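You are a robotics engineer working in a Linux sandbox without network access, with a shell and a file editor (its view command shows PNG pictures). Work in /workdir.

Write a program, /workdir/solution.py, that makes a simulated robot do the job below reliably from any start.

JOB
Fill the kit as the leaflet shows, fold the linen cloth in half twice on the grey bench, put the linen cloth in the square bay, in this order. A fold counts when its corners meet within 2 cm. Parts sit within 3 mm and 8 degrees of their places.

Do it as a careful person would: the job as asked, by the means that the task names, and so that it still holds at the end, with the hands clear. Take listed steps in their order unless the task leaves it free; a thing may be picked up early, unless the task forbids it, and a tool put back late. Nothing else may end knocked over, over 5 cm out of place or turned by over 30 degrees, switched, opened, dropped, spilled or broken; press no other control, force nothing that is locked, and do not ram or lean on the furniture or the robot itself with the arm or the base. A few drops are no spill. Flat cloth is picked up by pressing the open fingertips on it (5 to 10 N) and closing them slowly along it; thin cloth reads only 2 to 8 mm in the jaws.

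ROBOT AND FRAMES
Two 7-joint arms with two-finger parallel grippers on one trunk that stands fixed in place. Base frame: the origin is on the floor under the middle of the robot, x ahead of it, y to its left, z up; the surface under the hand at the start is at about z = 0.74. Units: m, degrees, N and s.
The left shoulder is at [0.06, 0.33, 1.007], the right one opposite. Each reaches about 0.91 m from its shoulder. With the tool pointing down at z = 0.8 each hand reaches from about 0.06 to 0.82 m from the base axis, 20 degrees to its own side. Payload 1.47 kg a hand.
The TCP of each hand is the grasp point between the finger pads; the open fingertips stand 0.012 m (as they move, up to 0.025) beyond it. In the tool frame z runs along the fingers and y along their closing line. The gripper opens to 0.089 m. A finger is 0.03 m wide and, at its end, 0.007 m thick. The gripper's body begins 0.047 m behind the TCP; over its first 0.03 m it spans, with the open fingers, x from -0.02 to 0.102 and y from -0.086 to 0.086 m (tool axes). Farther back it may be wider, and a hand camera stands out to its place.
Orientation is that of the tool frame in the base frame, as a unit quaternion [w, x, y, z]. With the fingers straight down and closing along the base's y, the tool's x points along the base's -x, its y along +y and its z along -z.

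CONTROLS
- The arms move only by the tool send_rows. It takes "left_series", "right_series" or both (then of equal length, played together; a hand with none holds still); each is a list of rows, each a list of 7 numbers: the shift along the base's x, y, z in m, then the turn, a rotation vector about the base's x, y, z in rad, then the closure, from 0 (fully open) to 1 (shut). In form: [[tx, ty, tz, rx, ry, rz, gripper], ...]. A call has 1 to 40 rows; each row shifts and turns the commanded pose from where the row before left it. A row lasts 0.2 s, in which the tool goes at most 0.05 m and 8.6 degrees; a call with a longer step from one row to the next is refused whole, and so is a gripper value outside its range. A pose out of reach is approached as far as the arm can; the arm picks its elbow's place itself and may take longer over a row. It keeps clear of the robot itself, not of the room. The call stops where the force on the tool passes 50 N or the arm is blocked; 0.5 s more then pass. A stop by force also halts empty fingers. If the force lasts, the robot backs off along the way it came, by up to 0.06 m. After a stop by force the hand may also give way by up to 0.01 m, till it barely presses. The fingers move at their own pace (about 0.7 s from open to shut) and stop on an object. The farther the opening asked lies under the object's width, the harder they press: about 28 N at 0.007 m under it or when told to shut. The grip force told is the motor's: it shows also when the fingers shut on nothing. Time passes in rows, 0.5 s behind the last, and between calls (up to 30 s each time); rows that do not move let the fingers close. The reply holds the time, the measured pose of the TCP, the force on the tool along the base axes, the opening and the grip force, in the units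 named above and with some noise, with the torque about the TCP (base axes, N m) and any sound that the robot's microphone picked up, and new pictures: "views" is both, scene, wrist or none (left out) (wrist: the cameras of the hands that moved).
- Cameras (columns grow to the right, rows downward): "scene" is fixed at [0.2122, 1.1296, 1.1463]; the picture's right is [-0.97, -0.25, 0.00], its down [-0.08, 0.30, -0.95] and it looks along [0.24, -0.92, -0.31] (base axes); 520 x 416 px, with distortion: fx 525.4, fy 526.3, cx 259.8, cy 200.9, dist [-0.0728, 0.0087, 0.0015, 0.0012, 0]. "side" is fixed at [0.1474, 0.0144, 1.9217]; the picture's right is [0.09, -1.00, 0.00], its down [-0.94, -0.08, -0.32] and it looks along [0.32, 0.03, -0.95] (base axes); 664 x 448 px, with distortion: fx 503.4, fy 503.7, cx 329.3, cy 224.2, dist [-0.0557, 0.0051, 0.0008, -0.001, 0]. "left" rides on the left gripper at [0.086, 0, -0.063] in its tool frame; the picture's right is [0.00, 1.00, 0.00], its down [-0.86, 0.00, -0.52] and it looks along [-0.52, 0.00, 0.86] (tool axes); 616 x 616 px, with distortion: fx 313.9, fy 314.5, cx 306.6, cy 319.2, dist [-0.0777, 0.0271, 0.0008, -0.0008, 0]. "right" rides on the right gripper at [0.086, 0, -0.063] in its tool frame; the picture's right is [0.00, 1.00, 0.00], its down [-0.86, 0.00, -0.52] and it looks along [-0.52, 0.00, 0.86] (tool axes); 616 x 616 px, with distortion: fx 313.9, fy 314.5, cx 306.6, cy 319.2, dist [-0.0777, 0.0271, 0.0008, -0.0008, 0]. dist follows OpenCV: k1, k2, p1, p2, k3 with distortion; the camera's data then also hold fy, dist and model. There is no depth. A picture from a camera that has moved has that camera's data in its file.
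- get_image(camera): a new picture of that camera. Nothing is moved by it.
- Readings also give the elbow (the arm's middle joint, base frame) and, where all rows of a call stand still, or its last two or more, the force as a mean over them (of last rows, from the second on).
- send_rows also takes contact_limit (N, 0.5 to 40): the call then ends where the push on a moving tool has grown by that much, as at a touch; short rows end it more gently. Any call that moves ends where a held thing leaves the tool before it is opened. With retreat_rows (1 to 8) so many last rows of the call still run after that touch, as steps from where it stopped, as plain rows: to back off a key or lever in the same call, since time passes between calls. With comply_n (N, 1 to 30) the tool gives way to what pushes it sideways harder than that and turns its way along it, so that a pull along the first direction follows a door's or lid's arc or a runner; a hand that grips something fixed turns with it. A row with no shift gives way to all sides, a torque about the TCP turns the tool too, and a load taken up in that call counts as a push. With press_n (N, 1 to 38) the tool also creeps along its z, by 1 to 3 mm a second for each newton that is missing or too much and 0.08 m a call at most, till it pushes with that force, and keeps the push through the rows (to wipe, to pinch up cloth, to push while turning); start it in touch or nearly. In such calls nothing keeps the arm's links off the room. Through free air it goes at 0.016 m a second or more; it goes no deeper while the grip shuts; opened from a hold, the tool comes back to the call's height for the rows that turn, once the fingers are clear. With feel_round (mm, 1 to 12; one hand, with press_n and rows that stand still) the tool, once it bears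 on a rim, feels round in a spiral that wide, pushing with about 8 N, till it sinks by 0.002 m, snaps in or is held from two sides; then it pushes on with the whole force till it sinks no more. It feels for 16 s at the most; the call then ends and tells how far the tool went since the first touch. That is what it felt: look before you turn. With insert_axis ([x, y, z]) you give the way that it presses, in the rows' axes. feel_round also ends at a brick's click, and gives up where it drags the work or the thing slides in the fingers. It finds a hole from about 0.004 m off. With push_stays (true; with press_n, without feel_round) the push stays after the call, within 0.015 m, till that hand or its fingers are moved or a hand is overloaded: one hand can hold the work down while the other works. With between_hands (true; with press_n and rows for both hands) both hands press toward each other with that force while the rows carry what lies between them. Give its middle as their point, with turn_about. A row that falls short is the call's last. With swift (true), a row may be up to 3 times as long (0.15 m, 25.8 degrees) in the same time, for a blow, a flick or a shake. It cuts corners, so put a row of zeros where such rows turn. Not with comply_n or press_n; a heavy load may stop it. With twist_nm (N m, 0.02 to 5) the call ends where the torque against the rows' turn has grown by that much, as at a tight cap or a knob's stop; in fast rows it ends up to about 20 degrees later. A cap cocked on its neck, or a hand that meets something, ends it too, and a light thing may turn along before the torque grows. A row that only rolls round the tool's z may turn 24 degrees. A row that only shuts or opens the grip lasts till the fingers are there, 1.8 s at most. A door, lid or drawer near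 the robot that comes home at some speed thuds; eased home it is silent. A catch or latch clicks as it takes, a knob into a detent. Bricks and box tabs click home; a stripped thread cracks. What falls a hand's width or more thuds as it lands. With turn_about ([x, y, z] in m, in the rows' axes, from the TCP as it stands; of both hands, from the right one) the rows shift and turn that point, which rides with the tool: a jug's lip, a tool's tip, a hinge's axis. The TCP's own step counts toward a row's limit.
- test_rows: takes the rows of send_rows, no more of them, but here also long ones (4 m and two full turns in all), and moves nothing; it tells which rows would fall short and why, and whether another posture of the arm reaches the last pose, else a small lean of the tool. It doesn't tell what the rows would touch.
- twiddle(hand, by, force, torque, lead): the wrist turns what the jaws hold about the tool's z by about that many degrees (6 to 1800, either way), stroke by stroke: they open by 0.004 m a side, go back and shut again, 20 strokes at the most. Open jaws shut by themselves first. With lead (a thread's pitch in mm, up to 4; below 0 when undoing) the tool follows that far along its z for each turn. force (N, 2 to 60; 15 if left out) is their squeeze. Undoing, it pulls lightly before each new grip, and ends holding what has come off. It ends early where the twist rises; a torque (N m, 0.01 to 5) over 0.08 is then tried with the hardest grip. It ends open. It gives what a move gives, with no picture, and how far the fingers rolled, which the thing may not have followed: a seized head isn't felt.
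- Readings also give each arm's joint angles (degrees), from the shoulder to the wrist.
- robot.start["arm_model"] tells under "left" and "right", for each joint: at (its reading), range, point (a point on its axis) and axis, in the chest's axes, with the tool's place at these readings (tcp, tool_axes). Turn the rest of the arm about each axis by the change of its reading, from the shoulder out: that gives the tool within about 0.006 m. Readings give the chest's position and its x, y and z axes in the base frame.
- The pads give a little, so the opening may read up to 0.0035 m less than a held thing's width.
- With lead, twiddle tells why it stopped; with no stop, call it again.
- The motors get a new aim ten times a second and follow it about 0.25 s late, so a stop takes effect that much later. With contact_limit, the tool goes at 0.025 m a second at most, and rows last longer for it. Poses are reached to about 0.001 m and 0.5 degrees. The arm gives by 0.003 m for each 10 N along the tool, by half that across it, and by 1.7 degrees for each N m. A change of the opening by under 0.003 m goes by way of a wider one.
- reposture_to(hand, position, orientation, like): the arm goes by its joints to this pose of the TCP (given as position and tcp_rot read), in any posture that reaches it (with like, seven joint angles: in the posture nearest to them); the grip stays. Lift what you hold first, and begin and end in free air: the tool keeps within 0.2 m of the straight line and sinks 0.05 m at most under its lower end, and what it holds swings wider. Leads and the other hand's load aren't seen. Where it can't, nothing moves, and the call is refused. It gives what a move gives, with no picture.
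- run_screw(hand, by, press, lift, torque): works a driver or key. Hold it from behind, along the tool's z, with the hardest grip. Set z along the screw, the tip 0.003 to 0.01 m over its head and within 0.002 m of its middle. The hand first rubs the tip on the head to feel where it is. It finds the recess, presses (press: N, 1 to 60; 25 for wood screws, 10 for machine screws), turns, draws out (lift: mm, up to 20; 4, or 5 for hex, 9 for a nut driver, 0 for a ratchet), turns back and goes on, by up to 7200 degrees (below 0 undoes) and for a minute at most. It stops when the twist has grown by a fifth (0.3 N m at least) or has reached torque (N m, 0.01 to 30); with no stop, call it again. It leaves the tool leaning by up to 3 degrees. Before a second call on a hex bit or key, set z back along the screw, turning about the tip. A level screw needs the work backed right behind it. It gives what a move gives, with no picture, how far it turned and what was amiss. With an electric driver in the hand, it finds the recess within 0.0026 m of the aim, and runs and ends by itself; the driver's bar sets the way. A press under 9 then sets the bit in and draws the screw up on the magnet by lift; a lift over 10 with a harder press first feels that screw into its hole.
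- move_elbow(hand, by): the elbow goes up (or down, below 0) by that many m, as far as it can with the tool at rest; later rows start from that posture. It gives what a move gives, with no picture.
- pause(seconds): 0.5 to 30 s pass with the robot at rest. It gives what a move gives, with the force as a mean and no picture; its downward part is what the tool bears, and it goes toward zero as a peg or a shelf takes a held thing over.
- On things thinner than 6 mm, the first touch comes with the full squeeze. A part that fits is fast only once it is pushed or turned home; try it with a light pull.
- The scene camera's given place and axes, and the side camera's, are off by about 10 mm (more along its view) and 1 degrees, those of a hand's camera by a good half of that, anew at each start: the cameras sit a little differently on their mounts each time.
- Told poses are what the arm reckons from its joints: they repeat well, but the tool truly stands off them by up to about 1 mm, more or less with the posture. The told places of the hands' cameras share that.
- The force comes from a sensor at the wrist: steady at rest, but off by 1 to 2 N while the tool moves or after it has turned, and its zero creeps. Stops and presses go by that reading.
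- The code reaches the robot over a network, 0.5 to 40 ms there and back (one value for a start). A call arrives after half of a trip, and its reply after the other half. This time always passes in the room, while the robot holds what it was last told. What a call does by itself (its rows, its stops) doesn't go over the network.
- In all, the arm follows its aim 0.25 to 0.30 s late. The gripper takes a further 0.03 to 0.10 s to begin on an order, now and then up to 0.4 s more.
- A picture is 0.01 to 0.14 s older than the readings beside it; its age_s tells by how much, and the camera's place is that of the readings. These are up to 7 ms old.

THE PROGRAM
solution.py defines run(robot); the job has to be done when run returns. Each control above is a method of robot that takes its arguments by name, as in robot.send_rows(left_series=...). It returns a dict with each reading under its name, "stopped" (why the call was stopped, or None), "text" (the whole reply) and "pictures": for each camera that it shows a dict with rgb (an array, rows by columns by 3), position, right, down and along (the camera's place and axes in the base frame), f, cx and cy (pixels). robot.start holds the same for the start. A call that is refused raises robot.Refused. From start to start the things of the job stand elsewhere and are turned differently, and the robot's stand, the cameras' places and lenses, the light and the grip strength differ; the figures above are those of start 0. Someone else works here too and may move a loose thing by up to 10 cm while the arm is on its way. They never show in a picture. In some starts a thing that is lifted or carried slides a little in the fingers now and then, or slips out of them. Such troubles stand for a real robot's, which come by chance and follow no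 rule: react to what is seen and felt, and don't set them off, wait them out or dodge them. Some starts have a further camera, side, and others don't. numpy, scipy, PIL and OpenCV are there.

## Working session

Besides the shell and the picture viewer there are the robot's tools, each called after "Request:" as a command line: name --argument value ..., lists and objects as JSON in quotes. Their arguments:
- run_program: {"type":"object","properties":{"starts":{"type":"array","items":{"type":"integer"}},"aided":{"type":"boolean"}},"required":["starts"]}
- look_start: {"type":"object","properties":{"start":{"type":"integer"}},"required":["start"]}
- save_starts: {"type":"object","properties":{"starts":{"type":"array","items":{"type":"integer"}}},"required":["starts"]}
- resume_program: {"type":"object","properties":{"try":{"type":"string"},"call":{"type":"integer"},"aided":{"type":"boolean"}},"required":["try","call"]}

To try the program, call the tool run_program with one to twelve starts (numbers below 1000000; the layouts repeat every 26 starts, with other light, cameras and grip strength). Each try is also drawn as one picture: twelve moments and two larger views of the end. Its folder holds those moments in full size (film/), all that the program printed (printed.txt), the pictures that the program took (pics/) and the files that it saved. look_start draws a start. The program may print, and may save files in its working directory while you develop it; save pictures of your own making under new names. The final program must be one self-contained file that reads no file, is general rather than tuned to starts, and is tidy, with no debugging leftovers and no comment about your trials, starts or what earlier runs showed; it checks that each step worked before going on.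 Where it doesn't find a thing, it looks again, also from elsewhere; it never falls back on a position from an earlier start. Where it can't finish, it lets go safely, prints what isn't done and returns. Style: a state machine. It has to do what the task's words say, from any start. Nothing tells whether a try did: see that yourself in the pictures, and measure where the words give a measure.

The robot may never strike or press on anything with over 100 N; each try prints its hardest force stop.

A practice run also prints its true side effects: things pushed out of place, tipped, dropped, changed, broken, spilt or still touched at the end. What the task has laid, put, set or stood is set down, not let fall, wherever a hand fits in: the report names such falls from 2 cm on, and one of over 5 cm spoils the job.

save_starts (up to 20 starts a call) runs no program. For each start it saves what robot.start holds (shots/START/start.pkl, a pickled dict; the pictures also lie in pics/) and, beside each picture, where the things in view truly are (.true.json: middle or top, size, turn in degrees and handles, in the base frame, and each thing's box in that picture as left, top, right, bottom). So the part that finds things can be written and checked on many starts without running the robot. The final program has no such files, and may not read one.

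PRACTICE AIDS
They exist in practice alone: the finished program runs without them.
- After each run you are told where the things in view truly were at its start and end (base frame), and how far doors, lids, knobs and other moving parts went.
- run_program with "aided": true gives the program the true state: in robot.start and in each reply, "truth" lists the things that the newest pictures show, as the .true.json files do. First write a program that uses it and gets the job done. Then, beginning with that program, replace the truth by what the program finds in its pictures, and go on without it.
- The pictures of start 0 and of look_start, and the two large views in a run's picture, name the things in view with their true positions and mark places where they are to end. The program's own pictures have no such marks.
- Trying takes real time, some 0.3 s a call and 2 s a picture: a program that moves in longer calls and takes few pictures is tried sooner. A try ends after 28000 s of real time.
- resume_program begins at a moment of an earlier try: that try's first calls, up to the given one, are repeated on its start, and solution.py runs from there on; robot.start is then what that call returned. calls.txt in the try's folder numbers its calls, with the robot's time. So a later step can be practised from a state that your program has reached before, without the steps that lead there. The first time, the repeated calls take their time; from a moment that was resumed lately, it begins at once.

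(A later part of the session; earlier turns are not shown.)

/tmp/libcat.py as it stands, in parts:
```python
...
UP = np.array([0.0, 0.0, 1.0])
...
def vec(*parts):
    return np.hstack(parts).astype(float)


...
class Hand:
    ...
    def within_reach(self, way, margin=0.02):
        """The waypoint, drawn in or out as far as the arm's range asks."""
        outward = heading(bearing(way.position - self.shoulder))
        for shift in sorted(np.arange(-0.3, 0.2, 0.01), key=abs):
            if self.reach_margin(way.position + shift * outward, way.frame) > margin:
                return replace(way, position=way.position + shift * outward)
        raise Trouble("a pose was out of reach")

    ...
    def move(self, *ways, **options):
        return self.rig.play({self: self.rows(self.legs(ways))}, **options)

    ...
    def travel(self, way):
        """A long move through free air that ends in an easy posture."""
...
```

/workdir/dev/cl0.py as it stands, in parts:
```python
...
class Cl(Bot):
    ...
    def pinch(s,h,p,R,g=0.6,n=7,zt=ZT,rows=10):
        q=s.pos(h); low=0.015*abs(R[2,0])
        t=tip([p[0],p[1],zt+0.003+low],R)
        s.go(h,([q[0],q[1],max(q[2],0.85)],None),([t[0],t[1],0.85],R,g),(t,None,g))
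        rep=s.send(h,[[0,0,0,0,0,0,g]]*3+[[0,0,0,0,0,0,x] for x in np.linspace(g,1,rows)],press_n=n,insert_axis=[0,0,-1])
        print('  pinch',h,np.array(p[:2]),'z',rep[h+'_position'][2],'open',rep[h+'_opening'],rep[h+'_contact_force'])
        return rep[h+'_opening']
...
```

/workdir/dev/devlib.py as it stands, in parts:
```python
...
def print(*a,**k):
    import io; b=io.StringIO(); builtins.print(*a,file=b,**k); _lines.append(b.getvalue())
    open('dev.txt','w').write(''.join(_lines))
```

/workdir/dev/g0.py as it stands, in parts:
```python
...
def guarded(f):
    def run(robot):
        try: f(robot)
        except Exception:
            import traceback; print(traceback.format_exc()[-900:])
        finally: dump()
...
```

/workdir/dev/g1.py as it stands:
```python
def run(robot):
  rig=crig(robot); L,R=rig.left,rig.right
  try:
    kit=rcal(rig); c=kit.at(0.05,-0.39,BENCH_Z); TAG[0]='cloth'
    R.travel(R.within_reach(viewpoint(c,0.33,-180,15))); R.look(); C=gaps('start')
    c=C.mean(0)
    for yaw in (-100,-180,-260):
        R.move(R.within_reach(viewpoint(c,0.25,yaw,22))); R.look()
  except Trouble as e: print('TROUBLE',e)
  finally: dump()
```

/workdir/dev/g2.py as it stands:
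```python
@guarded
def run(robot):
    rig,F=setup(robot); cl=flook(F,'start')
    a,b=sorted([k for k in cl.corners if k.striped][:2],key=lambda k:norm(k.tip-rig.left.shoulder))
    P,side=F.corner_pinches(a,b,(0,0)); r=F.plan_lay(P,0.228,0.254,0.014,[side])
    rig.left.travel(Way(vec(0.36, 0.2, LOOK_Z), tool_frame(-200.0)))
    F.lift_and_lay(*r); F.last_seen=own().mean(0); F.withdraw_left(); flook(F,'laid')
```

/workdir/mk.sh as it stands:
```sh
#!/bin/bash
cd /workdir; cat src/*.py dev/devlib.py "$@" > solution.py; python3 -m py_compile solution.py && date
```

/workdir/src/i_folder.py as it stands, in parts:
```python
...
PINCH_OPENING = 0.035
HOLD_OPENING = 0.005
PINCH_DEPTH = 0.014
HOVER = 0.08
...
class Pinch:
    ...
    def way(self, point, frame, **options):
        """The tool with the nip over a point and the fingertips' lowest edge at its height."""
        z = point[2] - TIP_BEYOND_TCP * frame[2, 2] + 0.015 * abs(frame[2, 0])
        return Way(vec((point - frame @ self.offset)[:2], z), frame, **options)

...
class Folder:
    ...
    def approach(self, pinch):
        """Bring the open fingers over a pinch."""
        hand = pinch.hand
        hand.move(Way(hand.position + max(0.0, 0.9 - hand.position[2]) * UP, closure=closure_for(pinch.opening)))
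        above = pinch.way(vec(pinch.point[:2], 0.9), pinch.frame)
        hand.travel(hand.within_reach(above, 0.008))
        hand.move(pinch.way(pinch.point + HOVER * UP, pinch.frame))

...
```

Request:
run_program --starts '[0,1,2,3,5,6]' --aided true

```text
start 0: the program ran to its end; ended at 47 s after 28 calls; force stops 0; side effects: none; picture: runs/025_start0/film.png
truly, at the start (base frame, m): green gel jar middle [0.432, 0.355, 0.766], turned -100.0 degrees; blue gel jar middle [0.445, 0.298, 0.766], turned 0.0 degrees; pink gel jar middle [0.364, 0.533, 0.754], turned -78.0 degrees; purple gel jar middle [0.515, 0.377, 0.766], turned 95.0 degrees; beige gel jar middle [0.505, 0.295, 0.766], turned 107.0 degrees; ring mould middle [0.427, 0.523, 0.751], turned 147.0 degrees; mixing beaker middle [0.626, 0.405, 0.772], turned 27.0 degrees; gloss bottle middle [0.385, 0.438, 0.791], turned 125.0 degrees; yellow tint bottle middle [0.377, 0.35, 0.787], turned -49.0 degrees; red tint bottle middle [0.666, 0.339, 0.787], turned 37.0 degrees; small resin bottle middle [0.588, 0.497, 0.787], turned 167.0 degrees; linen cloth middle [0.571, -0.324, 0.76], its own corners [[0.644, -0.424, 0.741], [0.592, -0.345, 0.741], [0.525, -0.253, 0.741], [0.463, -0.361, 0.741]], 25% lying open; grey bench top [0.735, 0.205, 0.74], turned -90.0 degrees; square bay top [0.512, -0.006, 0.757], turned -90.0 degrees; class kit middle [0.512, 0.077, 0.762], turned -90.0 degrees; kit board middle [0.63, 0.175, 0.75], turned -90.0 degrees
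truly, at the end (base frame, m): green gel jar middle [0.432, 0.355, 0.766], turned -100.0 degrees; blue gel jar middle [0.445, 0.298, 0.766], turned 0.0 degrees; pink gel jar middle [0.364, 0.533, 0.754], turned -78.0 degrees; purple gel jar middle [0.515, 0.377, 0.766], turned 95.0 degrees; beige gel jar middle [0.505, 0.295, 0.766], turned 107.0 degrees; ring mould middle [0.427, 0.523, 0.751], turned 147.0 degrees; mixing beaker middle [0.626, 0.405, 0.772], turned 27.0 degrees; gloss bottle middle [0.385, 0.438, 0.791], turned 125.0 degrees; yellow tint bottle middle [0.377, 0.35, 0.787], turned -49.0 degrees; red tint bottle middle [0.666, 0.339, 0.787], turned 37.0 degrees; small resin bottle middle [0.588, 0.497, 0.787], turned 167.0 degrees; linen cloth middle [0.571, -0.324, 0.76], its own corners [[0.644, -0.424, 0.741], [0.592, -0.345, 0.741], [0.525, -0.253, 0.741], [0.463, -0.361, 0.741]], 25% lying open; grey bench top [0.735, 0.205, 0.74], turned -90.0 degrees; square bay top [0.512, -0.006, 0.757], turned -90.0 degrees; class kit middle [0.512, 0.077, 0.762], turned -90.0 degrees; kit board middle [0.63, 0.175, 0.75], turned -90.0 degrees

start 1: the program ran to its end; ended at 93 s after 52 calls; force stops 0; side effects: none; picture: runs/025_start1/film.png
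truly, at the start (base frame, m): green gel jar middle [0.372, 0.578, 0.754], turned -56.0 degrees; blue gel jar middle [0.473, 0.486, 0.766], turned 29.0 degrees; pink gel jar middle [0.558, 0.46, 0.766], turned 113.0 degrees; purple gel jar middle [0.487, 0.593, 0.754], turned -105.0 degrees; beige gel jar middle [0.428, 0.582, 0.754], turned 170.0 degrees; ring mould middle [0.603, 0.355, 0.763], turned -153.0 degrees; mixing beaker middle [0.516, 0.394, 0.772], turned -8.0 degrees; gloss bottle middle [0.424, 0.376, 0.791], turned 116.0 degrees; yellow tint bottle middle [0.297, 0.356, 0.775], turned 19.0 degrees; red tint bottle middle [0.612, 0.558, 0.751], turned -180.0 degrees; small resin bottle middle [0.668, 0.463, 0.799], turned 97.0 degrees; linen cloth middle [0.47, -0.246, 0.757], its own corners [[0.534, -0.334, 0.741], [0.493, -0.249, 0.741], [0.43, -0.173, 0.741], [0.359, -0.285, 0.741]], 26% lying open; grey bench top [0.685, 0.255, 0.74], turned -90.0 degrees; square bay top [0.462, 0.044, 0.757], turned -90.0 degrees; class kit middle [0.462, 0.127, 0.762], turned -90.0 degrees; kit board middle [0.58, 0.225, 0.75], turned -90.0 degrees
truly, at the end (base frame, m): green gel jar middle [0.372, 0.578, 0.754], turned -56.0 degrees; blue gel jar middle [0.473, 0.486, 0.766], turned 29.0 degrees; pink gel jar middle [0.558, 0.46, 0.766], turned 113.0 degrees; purple gel jar middle [0.487, 0.593, 0.754], turned -105.0 degrees; beige gel jar middle [0.428, 0.582, 0.754], turned 170.0 degrees; ring mould middle [0.603, 0.355, 0.763], turned -153.0 degrees; mixing beaker middle [0.516, 0.394, 0.772], turned -8.0 degrees; gloss bottle middle [0.424, 0.376, 0.791], turned 116.0 degrees; yellow tint bottle middle [0.297, 0.356, 0.775], turned 19.0 degrees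; red tint bottle middle [0.612, 0.558, 0.751], turned -180.0 degrees; small resin bottle middle [0.668, 0.463, 0.799], turned 97.0 degrees; linen cloth middle [0.543, -0.275, 0.751], its own corners [[0.571, -0.423, 0.756], [0.542, -0.299, 0.741], [0.406, -0.192, 0.741], [0.478, -0.253, 0.747]], 35% lying open; square bay top [0.462, 0.044, 0.757], turned -90.0 degrees; class kit middle [0.462, 0.127, 0.762], turned -90.0 degrees; kit board middle [0.58, 0.225, 0.75], turned -90.0 degrees; class kit leaflet middle [0.744, 0.225, 0.885], turned -90.0 degrees

start 2: the program ran to its end; ended at 67 s after 34 calls; force stops 0; side effects: linen is still touched; picture: runs/025_start2/film.png
truly, at the start (base frame, m): green gel jar middle [0.2, 0.454, 0.76], turned 131.0 degrees; blue gel jar middle [0.199, 0.259, 0.76], turned 169.0 degrees; pink gel jar middle [0.48, 0.487, 0.76], turned -24.0 degrees; purple gel jar middle [0.326, 0.443, 0.766], turned -90.0 degrees; beige gel jar middle [0.392, 0.505, 0.754], turned -85.0 degrees; ring mould middle [0.366, 0.33, 0.763], turned -70.0 degrees; mixing beaker middle [0.383, 0.424, 0.772], turned 170.0 degrees; gloss bottle middle [0.295, 0.376, 0.791], turned 142.0 degrees; yellow tint bottle middle [0.297, 0.496, 0.775], turned 105.0 degrees; red tint bottle middle [0.521, 0.418, 0.787], turned 25.0 degrees; small resin bottle middle [0.468, 0.34, 0.799], turned 2.0 degrees; linen cloth middle [0.431, -0.292, 0.754], its own corners [[0.472, -0.403, 0.741], [0.442, -0.321, 0.741], [0.407, -0.197, 0.741], [0.318, -0.243, 0.741]], 27% lying open; grey bench top [0.585, 0.205, 0.74], turned -90.0 degrees; square bay top [0.362, -0.006, 0.757], turned -90.0 degrees; class kit leaflet middle [0.644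, 0.175, 0.885], turned -90.0 degrees; class kit middle [0.362, 0.077, 0.762], turned -90.0 degrees
truly, at the end (base frame, m): green gel jar middle [0.2, 0.454, 0.76], turned 131.0 degrees; blue gel jar middle [0.199, 0.259, 0.76], turned 169.0 degrees; pink gel jar middle [0.48, 0.487, 0.76], turned -24.0 degrees; purple gel jar middle [0.326, 0.443, 0.766], turned -90.0 degrees; beige gel jar middle [0.392, 0.505, 0.754], turned -85.0 degrees; ring mould middle [0.366, 0.33, 0.763], turned -70.0 degrees; mixing beaker middle [0.383, 0.424, 0.772], turned 170.0 degrees; gloss bottle middle [0.295, 0.376, 0.791], turned 142.0 degrees; yellow tint bottle middle [0.297, 0.496, 0.775], turned 105.0 degrees; red tint bottle middle [0.521, 0.418, 0.787], turned 25.0 degrees; small resin bottle middle [0.468, 0.34, 0.799], turned 2.0 degrees; linen cloth middle [0.433, -0.297, 0.757], its own corners [[0.457, -0.405, 0.813], [0.447, -0.325, 0.741], [0.407, -0.197, 0.741], [0.309, -0.259, 0.745]], 29% lying open; grey bench top [0.585, 0.205, 0.74], turned -90.0 degrees; square bay top [0.362, -0.006, 0.757], turned -90.0 degrees; class kit middle [0.362, 0.077, 0.762], turned -90.0 degrees

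start 3: the program ran to its end; ended at 63 s after 34 calls; force stops 0; side effects: linen is still touched; picture: runs/025_start3/film.png
truly, at the start (base frame, m): green gel jar middle [0.311, 0.324, 0.766], turned 144.0 degrees; blue gel jar middle [0.331, 0.238, 0.766], turned 96.0 degrees; pink gel jar middle [0.483, 0.316, 0.766], turned 51.0 degrees; purple gel jar middle [0.407, 0.348, 0.766], turned -18.0 degrees; beige gel jar middle [0.496, 0.244, 0.766], turned -16.0 degrees; ring mould middle [0.39, 0.219, 0.763], turned 73.0 degrees; mixing beaker middle [0.34, 0.441, 0.76], turned 170.0 degrees; gloss bottle middle [0.407, 0.296, 0.791], turned -18.0 degrees; yellow tint bottle middle [0.413, 0.409, 0.775], turned 42.0 degrees; red tint bottle middle [0.297, 0.393, 0.775], turned 83.0 degrees; small resin bottle middle [0.535, 0.36, 0.799], turned -96.0 degrees; linen cloth middle [0.425, -0.382, 0.754], its own corners [[0.455, -0.489, 0.741], [0.435, -0.408, 0.741], [0.387, -0.292, 0.741], [0.324, -0.336, 0.741]], 25% lying open; grey bench top [0.635, 0.105, 0.74], turned -90.0 degrees; square bay top [0.412, -0.106, 0.757], turned -90.0 degrees; class kit middle [0.412, -0.023, 0.762], turned -90.0 degrees; kit board middle [0.53, 0.075, 0.75], turned -90.0 degrees
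truly, at the end (base frame, m): green gel jar middle [0.311, 0.324, 0.766], turned 144.0 degrees; blue gel jar middle [0.331, 0.238, 0.766], turned 96.0 degrees; pink gel jar middle [0.483, 0.316, 0.766], turned 51.0 degrees; purple gel jar middle [0.407, 0.348, 0.766], turned -18.0 degrees; beige gel jar middle [0.496, 0.244, 0.766], turned -16.0 degrees; ring mould middle [0.39, 0.219, 0.763], turned 73.0 degrees; mixing beaker middle [0.34, 0.441, 0.76], turned 170.0 degrees; gloss bottle middle [0.407, 0.296, 0.791], turned -18.0 degrees; yellow tint bottle middle [0.413, 0.409, 0.775], turned 42.0 degrees; red tint bottle middle [0.297, 0.393, 0.775], turned 83.0 degrees; small resin bottle middle [0.535, 0.36, 0.799], turned -96.0 degrees; linen cloth middle [0.457, -0.401, 0.767], its own corners [[0.491, -0.493, 0.873], [0.461, -0.436, 0.741], [0.382, -0.306, 0.741], [0.368, -0.416, 0.741]], 23% lying open; grey bench top [0.635, 0.105, 0.74], turned -90.0 degrees; square bay top [0.412, -0.106, 0.757], turned -90.0 degrees; class kit middle [0.412, -0.023, 0.762], turned -90.0 degrees; kit board middle [0.53, 0.075, 0.75], turned -90.0 degrees

start 5: the program ran to its end; ended at 65 s after 34 calls; force stops 0; side effects: linen is still touched; picture: runs/025_start5/film.png
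truly, at the start (base frame, m): green gel jar middle [0.34, 0.569, 0.766], turned -100.0 degrees; blue gel jar middle [0.301, 0.469, 0.761], turned -118.0 degrees; pink gel jar middle [0.331, 0.402, 0.766], turned 57.0 degrees; purple gel jar middle [0.556, 0.465, 0.766], turned -104.0 degrees; beige gel jar middle [0.448, 0.637, 0.754], turned 119.0 degrees; ring mould middle [0.378, 0.632, 0.751], turned -176.0 degrees; mixing beaker middle [0.408, 0.515, 0.772], turned 124.0 degrees; gloss bottle middle [0.415, 0.438, 0.791], turned 23.0 degrees; yellow tint bottle middle [0.629, 0.548, 0.787], turned 125.0 degrees; red tint bottle middle [0.5, 0.454, 0.787], turned 28.0 degrees; small resin bottle middle [0.587, 0.398, 0.799], turned 164.0 degrees; linen cloth middle [0.475, -0.222, 0.756], its own corners [[0.547, -0.303, 0.741], [0.5, -0.211, 0.74], [0.399, -0.146, 0.741], [0.361, -0.242, 0.741]], 27% lying open; grey bench top [0.685, 0.305, 0.74], turned -90.0 degrees; square bay top [0.462, 0.094, 0.757], turned -90.0 degrees; class kit middle [0.462, 0.177, 0.762], turned -90.0 degrees; kit board middle [0.58, 0.275, 0.75], turned -90.0 degrees
truly, at the end (base frame, m): green gel jar middle [0.34, 0.569, 0.766], turned -100.0 degrees; blue gel jar middle [0.301, 0.469, 0.761], turned -118.0 degrees; pink gel jar middle [0.331, 0.402, 0.766], turned 57.0 degrees; purple gel jar middle [0.556, 0.465, 0.766], turned -104.0 degrees; beige gel jar middle [0.448, 0.637, 0.754], turned 119.0 degrees; ring mould middle [0.378, 0.632, 0.751], turned -176.0 degrees; mixing beaker middle [0.408, 0.515, 0.772], turned 124.0 degrees; gloss bottle middle [0.415, 0.438, 0.791], turned 23.0 degrees; yellow tint bottle middle [0.629, 0.548, 0.787], turned 125.0 degrees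; red tint bottle middle [0.5, 0.454, 0.787], turned 28.0 degrees; small resin bottle middle [0.587, 0.398, 0.799], turned 164.0 degrees; linen cloth middle [0.521, -0.24, 0.787], its own corners [[0.561, -0.318, 0.879], [0.549, -0.262, 0.741], [0.403, -0.179, 0.741], [0.465, -0.315, 0.741]], 28% lying open; grey bench top [0.685, 0.305, 0.74], turned -90.0 degrees; square bay top [0.462, 0.094, 0.757], turned -90.0 degrees; class kit middle [0.462, 0.177, 0.762], turned -90.0 degrees

start 6: the program ran to its end; ended at 50 s after 28 calls; force stops 0; side effects: none; picture: runs/025_start6/film.png
truly, at the start (base frame, m): green gel jar middle [0.402, 0.393, 0.766], turned -90.0 degrees; blue gel jar middle [0.441, 0.328, 0.766], turned -176.0 degrees; pink gel jar middle [0.576, 0.469, 0.754], turned 124.0 degrees; purple gel jar middle [0.703, 0.443, 0.754], turned -73.0 degrees; beige gel jar middle [0.501, 0.324, 0.766], turned -94.0 degrees; ring mould middle [0.547, 0.387, 0.763], turned -61.0 degrees; mixing beaker middle [0.648, 0.242, 0.772], turned 137.0 degrees; gloss bottle middle [0.396, 0.453, 0.779], turned 31.0 degrees; yellow tint bottle middle [0.351, 0.261, 0.775], turned 113.0 degrees; red tint bottle middle [0.504, 0.48, 0.775], turned -149.0 degrees; small resin bottle middle [0.456, 0.435, 0.787], turned -88.0 degrees; linen cloth middle [0.558, -0.254, 0.759], its own corners [[0.579, -0.368, 0.741], [0.579, -0.268, 0.741], [0.556, -0.18, 0.741], [0.468, -0.3, 0.741]], 30% lying open; grey bench top [0.735, 0.155, 0.74], turned -90.0 degrees; square bay top [0.512, -0.056, 0.757], turned -90.0 degrees; class kit middle [0.512, 0.027, 0.762], turned -90.0 degrees; kit board middle [0.63, 0.125, 0.75], turned -90.0 degrees
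truly, at the end (base frame, m): green gel jar middle [0.402, 0.393, 0.766], turned -90.0 degrees; blue gel jar middle [0.441, 0.328, 0.766], turned -176.0 degrees; pink gel jar middle [0.576, 0.469, 0.754], turned 124.0 degrees; purple gel jar middle [0.703, 0.443, 0.754], turned -73.0 degrees; beige gel jar middle [0.501, 0.324, 0.766], turned -94.0 degrees; ring mould middle [0.547, 0.387, 0.763], turned -61.0 degrees; mixing beaker middle [0.648, 0.242, 0.772], turned 137.0 degrees; gloss bottle middle [0.396, 0.453, 0.779], turned 31.0 degrees; yellow tint bottle middle [0.351, 0.261, 0.775], turned 113.0 degrees; red tint bottle middle [0.504, 0.48, 0.775], turned -149.0 degrees; small resin bottle middle [0.456, 0.435, 0.787], turned -88.0 degrees; linen cloth middle [0.558, -0.254, 0.759], its own corners [[0.579, -0.368, 0.741], [0.579, -0.268, 0.741], [0.556, -0.18, 0.741], [0.468, -0.3, 0.741]], 30% lying open; grey bench top [0.735, 0.155, 0.74], turned -90.0 degrees; square bay top [0.512, -0.056, 0.757], turned -90.0 degrees; class kit middle [0.512, 0.027, 0.762], turned -90.0 degrees; kit board middle [0.63, 0.125, 0.75], turned -90.0 degrees
```

```bash
cd /workdir && ./cshow 025 laid 3
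```

```text
== 025_start0
start 0.25 0.806 z [0, 0, 0, 0] 01:95 02:208 03:192 12:114 13:130 23:125
   area 0.224 ['S0.80/-0/c3:1', 'S0.56/1/c0:2', 'p0.48/4/c2:62', 'p0.37/-0/c2:3', 'p0.34/16/c2:66']
Traceback (most recent call last):
  File "solution.py", line 1825, in run
    try: f(robot)
         ~^^^^^^^
  File "solution.py", line 1836, in run
    F.lift_and_lay(*r); F.last_seen=own().mean(0); F.withdraw_left(); flook(F,'laid')
    ~~~~~~~~~~~~~~^^^^
  File "solution.py", line 1573, in lift_and_lay
    self.approach(pinch)
    ~~~~~~~~~~~~~^^^^^^^
  File "solution.py", line 1555, in approach
    hand.travel(hand.within_reach(above, 0.008))
    ~~~~~~~~~~~^^^^^^^^^^^^^^^^^^^^^^^^^^^^^^^^^
  File "solution.py", line 296, in travel
    raise Trouble(f"move refused: {refusal}") from None
<run_path>.Trouble: move refused: it found no way there; nothing moved

== 025_start1
start 0.26 0.796 z [0, 0, 0, 0] 01:94 02:192 03:182 12:99 13:139 23:133
   area 0.237 ['S0.65/9/c0:9', 'S0.54/-0/c3:1', 'p0.39/6/c1:66', 'p0.39/-0/c2:24', 'p0.35/11/c2:10']
  take right 52 [1.2 0.  1.3] 3.6 1.6 5.7
  take left 58 [ 2.2 -1.6  1.2] 4.0 0.3 6.4
  hang 0.35 0.773 z [15, 0, 0, 6] 01:128 02:284 03:194 12:173 13:79 23:95
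    left 1 [-74. 107. 321.] 4.0 0.1
    right 0 [-56. -78. 273.] 4.0 0.1
laid 0.35 0.773 z [15, 0, 0, 6] 01:128 02:284 03:194 12:173 13:79 23:95
   area 0.343 ['p0.78/-0/c2:1', 'p0.55/2/c3:112', 'S0.43/14/c0:3', 'S0.27/25/c0:71']
== 025_start2
start 0.27 0.794 z [0, 0, 0, 0] 01:87 02:216 03:222 12:129 13:146 23:100
   area 0.259 ['S0.91/-0/c0:3', 'S0.88/-0/c3:2', 'p0.54/15/c2:30', 'p0.36/12/c0:54', 'S0.29/18/c2:48']
  take right 54 [1.1 1.1 2.8] 11.5 13.0 8.3
  take left 65 [ 1.4 -1.8  1.2] 3.2 5.4 7.1
  ! 66.6 ['stopped in row 6 (left hand): the held thing left the tool; the commanded pose is now the measured one']
^^^^^^^
  File "solution.py", line 1836, in run
    F.lift_and_lay(*r); F.last_seen=own().mean(0); F.withdraw_left(); flook(F,'laid')
    ~~~~~~~~~~~~~~^^^^
  File "solution.py", line 1576, in lift_and_lay
    self.rig.together(*([pinch.way(pinch.nip + HOVER * UP, pinch.frame, step=0.015), ways[0], Way(rows=4)]
    ~~~~~~~~~~~~~~~~~^^^^^^^^^^^^^^^^^^^^^^^^^^^^^^^^^^^^^^^^^^^^^^^^^^^^^^^^^^^^^^^^^^^^^^^^^^^^^^^^^^^^^
                        for pinch, ways in zip(pinches, plans)))
                        ^^^^^^^^^^^^^^^^^^^^^^^^^^^^^^^^^^^^^^^^
  File "solution.py", line 333, in together
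    return self.play(plans, **options)
           ~~~~~~~~~^^^^^^^^^^^^^^^^^^
  File "solution.py", line 353, in play
    raise Trouble(reply["stopped"] or "a pose was out of reach")
<run_path>.Trouble: stopped in row 6 (left hand): the held thing left the tool; the commanded pose is now the measured one

== 025_start3
start 0.25 0.793 z [0, 0, 0, 0] 01:83 02:208 03:201 12:126 13:132 23:77
   area 0.151 ['S0.96/-0/c0:3', 'p0.73/10/c2:40', 'S0.54/-0/c3:1', 'p0.29/-0/c2:38', 'p0.29/13/c1:63']
  take right 53 [ 1.9 -0.5  1.4] 4.9 0.1 7.5
  take left 60 [ 0.8 -2.8 -0.3] 3.8 0.1 5.6
  ! 62.8 ['stopped in row 13 (left hand): the held thing left the tool; the commanded pose is now the measured one']
^^^^^^
  File "solution.py", line 1836, in run
    F.lift_and_lay(*r); F.last_seen=own().mean(0); F.withdraw_left(); flook(F,'laid')
    ~~~~~~~~~~~~~~^^^^
  File "solution.py", line 1576, in lift_and_lay
    self.rig.together(*([pinch.way(pinch.nip + HOVER * UP, pinch.frame, step=0.015), ways[0], Way(rows=4)]
    ~~~~~~~~~~~~~~~~~^^^^^^^^^^^^^^^^^^^^^^^^^^^^^^^^^^^^^^^^^^^^^^^^^^^^^^^^^^^^^^^^^^^^^^^^^^^^^^^^^^^^^
                        for pinch, ways in zip(pinches, plans)))
                        ^^^^^^^^^^^^^^^^^^^^^^^^^^^^^^^^^^^^^^^^
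  File "solution.py", line 333, in together
    return self.play(plans, **options)
           ~~~~~~~~~^^^^^^^^^^^^^^^^^^
  File "solution.py", line 353, in play
    raise Trouble(reply["stopped"] or "a pose was out of reach")
<run_path>.Trouble: stopped in row 13 (left hand): the held thing left the tool; the commanded pose is now the measured one

== 025_start5
start 0.27 0.798 z [0, -1, 0, 0] 01:103 02:216 03:196 12:120 13:142 23:103
   area 0.257 ['p0.69/5/c2:63', 'S0.61/-0/c0:2', 'S0.56/-0/c3:1', 'p0.48/9/c0:52', 'S0.48/3/c2:6']
  take right 55 [1.6 0.6 2.5] 4.0 4.2 5.6
  take left 61 [ 1.2 -2.3  0.5] 4.3 0.1 7.6
  ! 64.7 ['stopped in row 15 (left hand): the held thing left the tool; the commanded pose is now the measured one']
^^^^^^
  File "solution.py", line 1836, in run
    F.lift_and_lay(*r); F.last_seen=own().mean(0); F.withdraw_left(); flook(F,'laid')
    ~~~~~~~~~~~~~~^^^^
  File "solution.py", line 1576, in lift_and_lay
    self.rig.together(*([pinch.way(pinch.nip + HOVER * UP, pinch.frame, step=0.015), ways[0], Way(rows=4)]
    ~~~~~~~~~~~~~~~~~^^^^^^^^^^^^^^^^^^^^^^^^^^^^^^^^^^^^^^^^^^^^^^^^^^^^^^^^^^^^^^^^^^^^^^^^^^^^^^^^^^^^^
                        for pinch, ways in zip(pinches, plans)))
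                        ^^^^^^^^^^^^^^^^^^^^^^^^^^^^^^^^^^^^^^^^
  File "solution.py", line 333, in together
    return self.play(plans, **options)
           ~~~~~~~~~^^^^^^^^^^^^^^^^^^
  File "solution.py", line 353, in play
    raise Trouble(reply["stopped"] or "a pose was out of reach")
<run_path>.Trouble: stopped in row 15 (left hand): the held thing left the tool; the commanded pose is now the measured one

== 025_start6
start 0.3 0.793 z [0, 0, 0, 0] 01:100 02:189 03:130 12:91 13:116 23:149
   area 0.29 ['S0.89/-0/c3:1', 'S0.56/-0/c0:3', 'S0.27/-0/c1:47', 'p0.22/-0/c0:30', 'S0.21/-0/c3:77']
Traceback (most recent call last):
  File "solution.py", line 1825, in run
    try: f(robot)
         ~^^^^^^^
  File "solution.py", line 1836, in run
    F.lift_and_lay(*r); F.last_seen=own().mean(0); F.withdraw_left(); flook(F,'laid')
    ~~~~~~~~~~~~~~^^^^
  File "solution.py", line 1573, in lift_and_lay
    self.approach(pinch)
    ~~~~~~~~~~~~~^^^^^^^
  File "solution.py", line 1555, in approach
    hand.travel(hand.within_reach(above, 0.008))
    ~~~~~~~~~~~^^^^^^^^^^^^^^^^^^^^^^^^^^^^^^^^^
  File "solution.py", line 296, in travel
    raise Trouble(f"move refused: {refusal}") from None
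<run_path>.Trouble: move refused: it found no way there; nothing moved
```

```bash
cd /workdir && tail -3 runs/025_start0/calls.txt; ./py - <<'E'
s=open('src/i_folder.py').read()
s=s.replace("HOLD_OPENING = 0.005","HOLD_OPENING = 0.001")
s=s.replace('''        above = pinch.way(vec(pinch.point[:2], 0.9), pinch.frame)
        hand.travel(hand.within_reach(above, 0.008))
        hand.move(pinch.way(pinch.point + HOVER * UP, pinch.frame))''','''        above = hand.within_reach(pinch.way(vec(pinch.point[:2], 0.9), pinch.frame), 0.008)
        hand.move(above, pinch.way(pinch.point + HOVER * UP, pinch.frame))''')
open('src/i_folder.py','w').write(s)
s=open('dev/g0.py').read()
s=s.replace("except Exception:\n","except Trouble as e: print('TROUBLE',e)\n        except Exception:\n")
open('dev/g0.py','w').write(s)
E
./mk.sh dev/arm.py dev/cl1.py dev/g0.py dev/g2.py
```

```text
25 43.7 s reposture_to
26 44.9 s send_rows
27 46.5 s send_rows
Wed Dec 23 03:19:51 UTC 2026
```

Request:
run_program --starts '[0,1,2,5]' --aided true

```text
start 0: the program ran to its end; ended at 99 s after 50 calls; force stops 0; side effects: none; picture: runs/026_start0/film.png
truly, at the start (base frame, m): green gel jar middle [0.432, 0.355, 0.766], turned -100.0 degrees; blue gel jar middle [0.445, 0.298, 0.766], turned 0.0 degrees; pink gel jar middle [0.364, 0.533, 0.754], turned -78.0 degrees; purple gel jar middle [0.515, 0.377, 0.766], turned 95.0 degrees; beige gel jar middle [0.505, 0.295, 0.766], turned 107.0 degrees; ring mould middle [0.427, 0.523, 0.751], turned 147.0 degrees; mixing beaker middle [0.626, 0.405, 0.772], turned 27.0 degrees; gloss bottle middle [0.385, 0.438, 0.791], turned 125.0 degrees; yellow tint bottle middle [0.377, 0.35, 0.787], turned -49.0 degrees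; red tint bottle middle [0.666, 0.339, 0.787], turned 37.0 degrees; small resin bottle middle [0.588, 0.497, 0.787], turned 167.0 degrees; linen cloth middle [0.571, -0.324, 0.76], its own corners [[0.644, -0.424, 0.741], [0.592, -0.345, 0.741], [0.525, -0.253, 0.741], [0.463, -0.361, 0.741]], 25% lying open; grey bench top [0.735, 0.205, 0.74], turned -90.0 degrees; square bay top [0.512, -0.006, 0.757], turned -90.0 degrees; class kit middle [0.512, 0.077, 0.762], turned -90.0 degrees; kit board middle [0.63, 0.175, 0.75], turned -90.0 degrees
truly, at the end (base frame, m): green gel jar middle [0.432, 0.355, 0.766], turned -100.0 degrees; blue gel jar middle [0.445, 0.298, 0.766], turned 0.0 degrees; pink gel jar middle [0.364, 0.533, 0.754], turned -78.0 degrees; purple gel jar middle [0.515, 0.377, 0.766], turned 95.0 degrees; beige gel jar middle [0.505, 0.295, 0.766], turned 107.0 degrees; ring mould middle [0.427, 0.523, 0.751], turned 147.0 degrees; mixing beaker middle [0.626, 0.405, 0.772], turned 27.0 degrees; gloss bottle middle [0.385, 0.438, 0.791], turned 125.0 degrees; yellow tint bottle middle [0.377, 0.35, 0.787], turned -49.0 degrees; red tint bottle middle [0.666, 0.339, 0.787], turned 37.0 degrees; small resin bottle middle [0.588, 0.497, 0.787], turned 167.0 degrees; linen cloth middle [0.504, -0.308, 0.742], its own corners [[0.466, -0.453, 0.746], [0.644, -0.411, 0.741], [0.605, -0.146, 0.741], [0.407, -0.196, 0.762]], 82% lying open; grey bench top [0.735, 0.205, 0.74], turned -90.0 degrees; square bay top [0.512, -0.006, 0.757], turned -90.0 degrees; class kit middle [0.512, 0.077, 0.762], turned -90.0 degrees; kit board middle [0.63, 0.175, 0.75], turned -90.0 degrees

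start 1: the program ran to its end; ended at 95 s after 50 calls; force stops 0; side effects: none; picture: runs/026_start1/film.png
truly, at the start (base frame, m): green gel jar middle [0.372, 0.578, 0.754], turned -56.0 degrees; blue gel jar middle [0.473, 0.486, 0.766], turned 29.0 degrees; pink gel jar middle [0.558, 0.46, 0.766], turned 113.0 degrees; purple gel jar middle [0.487, 0.593, 0.754], turned -105.0 degrees; beige gel jar middle [0.428, 0.582, 0.754], turned 170.0 degrees; ring mould middle [0.603, 0.355, 0.763], turned -153.0 degrees; mixing beaker middle [0.516, 0.394, 0.772], turned -8.0 degrees; gloss bottle middle [0.424, 0.376, 0.791], turned 116.0 degrees; yellow tint bottle middle [0.297, 0.356, 0.775], turned 19.0 degrees; red tint bottle middle [0.612, 0.558, 0.751], turned -180.0 degrees; small resin bottle middle [0.668, 0.463, 0.799], turned 97.0 degrees; linen cloth middle [0.47, -0.246, 0.757], its own corners [[0.534, -0.334, 0.741], [0.493, -0.249, 0.741], [0.43, -0.173, 0.741], [0.359, -0.285, 0.741]], 26% lying open; grey bench top [0.685, 0.255, 0.74], turned -90.0 degrees; square bay top [0.462, 0.044, 0.757], turned -90.0 degrees; class kit middle [0.462, 0.127, 0.762], turned -90.0 degrees; kit board middle [0.58, 0.225, 0.75], turned -90.0 degrees
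truly, at the end (base frame, m): green gel jar middle [0.372, 0.578, 0.754], turned -56.0 degrees; blue gel jar middle [0.473, 0.486, 0.766], turned 29.0 degrees; pink gel jar middle [0.558, 0.46, 0.766], turned 113.0 degrees; purple gel jar middle [0.487, 0.593, 0.754], turned -105.0 degrees; beige gel jar middle [0.428, 0.582, 0.754], turned 170.0 degrees; ring mould middle [0.603, 0.355, 0.763], turned -153.0 degrees; mixing beaker middle [0.516, 0.394, 0.772], turned -8.0 degrees; gloss bottle middle [0.424, 0.376, 0.791], turned 116.0 degrees; yellow tint bottle middle [0.297, 0.356, 0.775], turned 19.0 degrees; red tint bottle middle [0.612, 0.558, 0.751], turned -180.0 degrees; small resin bottle middle [0.668, 0.463, 0.799], turned 97.0 degrees; linen cloth middle [0.472, -0.256, 0.742], its own corners [[0.339, -0.394, 0.748], [0.597, -0.384, 0.743], [0.606, -0.115, 0.746], [0.347, -0.129, 0.741]], 94% lying open; square bay top [0.462, 0.044, 0.757], turned -90.0 degrees; class kit middle [0.462, 0.127, 0.762], turned -90.0 degrees; kit board middle [0.58, 0.225, 0.75], turned -90.0 degrees; class kit leaflet middle [0.744, 0.225, 0.885], turned -90.0 degrees

start 2: the program ran to its end; ended at 97 s after 50 calls; force stops 0; side effects: none; picture: runs/026_start2/film.png
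truly, at the start (base frame, m): green gel jar middle [0.2, 0.454, 0.76], turned 131.0 degrees; blue gel jar middle [0.199, 0.259, 0.76], turned 169.0 degrees; pink gel jar middle [0.48, 0.487, 0.76], turned -24.0 degrees; purple gel jar middle [0.326, 0.443, 0.766], turned -90.0 degrees; beige gel jar middle [0.392, 0.505, 0.754], turned -85.0 degrees; ring mould middle [0.366, 0.33, 0.763], turned -70.0 degrees; mixing beaker middle [0.383, 0.424, 0.772], turned 170.0 degrees; gloss bottle middle [0.295, 0.376, 0.791], turned 142.0 degrees; yellow tint bottle middle [0.297, 0.496, 0.775], turned 105.0 degrees; red tint bottle middle [0.521, 0.418, 0.787], turned 25.0 degrees; small resin bottle middle [0.468, 0.34, 0.799], turned 2.0 degrees; linen cloth middle [0.431, -0.292, 0.754], its own corners [[0.472, -0.403, 0.741], [0.442, -0.321, 0.741], [0.407, -0.197, 0.741], [0.318, -0.243, 0.741]], 27% lying open; grey bench top [0.585, 0.205, 0.74], turned -90.0 degrees; square bay top [0.362, -0.006, 0.757], turned -90.0 degrees; class kit leaflet middle [0.644, 0.175, 0.885], turned -90.0 degrees; class kit middle [0.362, 0.077, 0.762], turned -90.0 degrees
truly, at the end (base frame, m): green gel jar middle [0.2, 0.454, 0.76], turned 131.0 degrees; blue gel jar middle [0.199, 0.259, 0.76], turned 169.0 degrees; pink gel jar middle [0.48, 0.487, 0.76], turned -24.0 degrees; purple gel jar middle [0.326, 0.443, 0.766], turned -90.0 degrees; beige gel jar middle [0.392, 0.505, 0.754], turned -85.0 degrees; ring mould middle [0.366, 0.33, 0.763], turned -70.0 degrees; mixing beaker middle [0.383, 0.424, 0.772], turned 170.0 degrees; gloss bottle middle [0.295, 0.376, 0.791], turned 142.0 degrees; yellow tint bottle middle [0.297, 0.496, 0.775], turned 105.0 degrees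; red tint bottle middle [0.521, 0.418, 0.787], turned 25.0 degrees; small resin bottle middle [0.468, 0.34, 0.799], turned 2.0 degrees; linen cloth middle [0.38, -0.294, 0.742], its own corners [[0.259, -0.444, 0.741], [0.475, -0.389, 0.741], [0.508, -0.145, 0.742], [0.246, -0.171, 0.745]], 93% lying open; square bay top [0.362, -0.006, 0.757], turned -90.0 degrees; class kit middle [0.362, 0.077, 0.762], turned -90.0 degrees; kit board middle [0.48, 0.175, 0.75], turned -90.0 degrees; class kit leaflet middle [0.644, 0.175, 0.885], turned -90.0 degrees

start 5: the program ran to its end; ended at 103 s after 50 calls; force stops 0; side effects: none; picture: runs/026_start5/film.png
truly, at the start (base frame, m): green gel jar middle [0.34, 0.569, 0.766], turned -100.0 degrees; blue gel jar middle [0.301, 0.469, 0.761], turned -118.0 degrees; pink gel jar middle [0.331, 0.402, 0.766], turned 57.0 degrees; purple gel jar middle [0.556, 0.465, 0.766], turned -104.0 degrees; beige gel jar middle [0.448, 0.637, 0.754], turned 119.0 degrees; ring mould middle [0.378, 0.632, 0.751], turned -176.0 degrees; mixing beaker middle [0.408, 0.515, 0.772], turned 124.0 degrees; gloss bottle middle [0.415, 0.438, 0.791], turned 23.0 degrees; yellow tint bottle middle [0.629, 0.548, 0.787], turned 125.0 degrees; red tint bottle middle [0.5, 0.454, 0.787], turned 28.0 degrees; small resin bottle middle [0.587, 0.398, 0.799], turned 164.0 degrees; linen cloth middle [0.475, -0.222, 0.756], its own corners [[0.547, -0.303, 0.741], [0.5, -0.211, 0.74], [0.399, -0.146, 0.741], [0.361, -0.242, 0.741]], 27% lying open; grey bench top [0.685, 0.305, 0.74], turned -90.0 degrees; square bay top [0.462, 0.094, 0.757], turned -90.0 degrees; class kit middle [0.462, 0.177, 0.762], turned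 -90.0 degrees; kit board middle [0.58, 0.275, 0.75], turned -90.0 degrees
truly, at the end (base frame, m): green gel jar middle [0.34, 0.569, 0.766], turned -100.0 degrees; blue gel jar middle [0.301, 0.469, 0.761], turned -118.0 degrees; pink gel jar middle [0.331, 0.402, 0.766], turned 57.0 degrees; purple gel jar middle [0.556, 0.465, 0.766], turned -104.0 degrees; beige gel jar middle [0.448, 0.637, 0.754], turned 119.0 degrees; ring mould middle [0.378, 0.632, 0.751], turned -176.0 degrees; mixing beaker middle [0.408, 0.515, 0.772], turned 124.0 degrees; gloss bottle middle [0.415, 0.438, 0.791], turned 23.0 degrees; yellow tint bottle middle [0.629, 0.548, 0.787], turned 125.0 degrees; red tint bottle middle [0.5, 0.454, 0.787], turned 28.0 degrees; small resin bottle middle [0.587, 0.398, 0.799], turned 164.0 degrees; linen cloth middle [0.466, -0.21, 0.742], its own corners [[0.372, -0.339, 0.754], [0.581, -0.344, 0.741], [0.609, -0.079, 0.741], [0.344, -0.073, 0.741]], 87% lying open; square bay top [0.462, 0.094, 0.757], turned -90.0 degrees; class kit middle [0.462, 0.177, 0.762], turned -90.0 degrees; kit board middle [0.58, 0.275, 0.75], turned -90.0 degrees; class kit leaflet middle [0.744, 0.275, 0.885], turned -90.0 degrees
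```

```bash
cd /workdir && ./cshow 026 hang,laid 6
```

```text
== 026_start0
start 0.25 0.806 z [0, 0, 0, 0] 01:95 02:208 03:192 12:114 13:130 23:125
   area 0.224 ['S0.81/-0/c3:1', 'S0.57/1/c0:2', 'p0.55/1/c2:63', 'p0.35/13/c2:66', 'p0.35/-0/c2:3']
  take right 58 [ 2.1 -0.3  1.8] 2.0 19.3 6.9
  take left 64 [ 3.1 -1.8  0.7] 2.0 21.9 7.4
  hang 0.09 1.051 z [305, 64, 41, 285] 01:241 02:369 03:262 12:263 13:345 23:244
    left 3 [-16.   3. -10.] 2.0 21.2
    right 0 [18. -0. -1.] 2.0 18.7
laid 0.82 0.762 z [5, 0, 0, 21] 01:183 02:337 03:264 12:268 13:321 23:205
   area 0.871 ['p0.95/-0/c2:2', 'p0.56/1/c1:1', 'p0.49/6/c3:31', 'p0.39/17/c0:31', 'p0.17/-0/c0:6']
== 026_start1
start 0.26 0.796 z [0, 0, 0, 0] 01:94 02:192 03:182 12:99 13:139 23:133
   area 0.234 ['S0.63/11/c0:11', 'S0.55/-0/c3:1', 'p0.43/2/c2:25', 'p0.38/7/c1:66', 'p0.34/11/c2:10']
  take right 53 [2.3 0.  1.6] 2.0 21.1 7.1
  take left 60 [ 1.8 -0.4  0.1] 2.0 28.0 6.5
  hang 0.07 1.043 z [302, 42, 35, 280] 01:261 02:385 03:267 12:261 13:345 23:245
    left 3 [-14.  10.  -2.] 2.0 27.6
    right 0 [-27.   1. -14.] 2.0 20.4
laid 0.94 0.754 z [7, 2, 5, 0] 01:258 02:386 03:265 12:269 13:357 23:259
   area 0.976 ['p0.55/5/c2:3', 'p0.56/-0/c1:4', 'p0.47/10/c3:12', 'p0.34/3/c0:6']
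== 026_start2
start 0.27 0.794 z [0, 0, 0, 0] 01:87 02:216 03:222 12:129 13:146 23:100
   area 0.259 ['S0.94/-0/c0:2', 'S0.91/-0/c3:2', 'p0.54/15/c2:30', 'p0.34/13/c0:54', 'p0.31/17/c2:47']
  take right 56 [ 1.5 -0.5  1.9] 1.7 21.0 7.7
  take left 63 [ 1.9 -2.1  0.8] 2.1 20.6 6.6
  hang 0.1 1.044 z [289, 39, 39, 285] 01:255 02:373 03:271 12:234 13:334 23:248
    left 3 [-14.  10.  -4.] 2.1 20.8
    right 0 [-29.  -1.  -5.] 1.7 20.6
laid 0.93 0.754 z [0, 0, 1, 4] 01:223 02:389 03:273 12:246 13:316 23:263
   area 0.98 ['p0.63/1/c2:2', 'S0.56/-0/c0:3', 'p0.43/9/c3:11', 'p0.15/-0/c1:35']
== 026_start5
start 0.27 0.798 z [0, -1, 0, 0] 01:103 02:216 03:196 12:120 13:142 23:103
   area 0.258 ['p0.67/5/c2:62', 'S0.58/-0/c0:3', 'S0.56/-0/c3:1', 'S0.47/3/c2:6', 'p0.35/8/c0:50']
  take right 52 [1.7 0.  2.9] 9.9 20.2 6.5
  take left 62 [ 1.8 -2.1  0.8] 3.1 8.6 7.7
  hang 0.08 1.038 z [284, 53, 30, 281] 01:233 02:369 03:270 12:251 13:340 23:251
    left 3 [-19.   8.  -8.] 1.9 6.1
    right 0 [-23.   1.   4.] 9.6 18.8
laid 0.87 0.76 z [13, 0, 0, 0] 01:209 02:352 03:268 12:266 13:360 23:265
   area 0.92 ['p0.65/-0/c2:2', 'p0.47/8/c3:12', 'p0.48/1/c1:2', 'p0.42/13/c0:14', 'p0.21/-0/c0:47']
```

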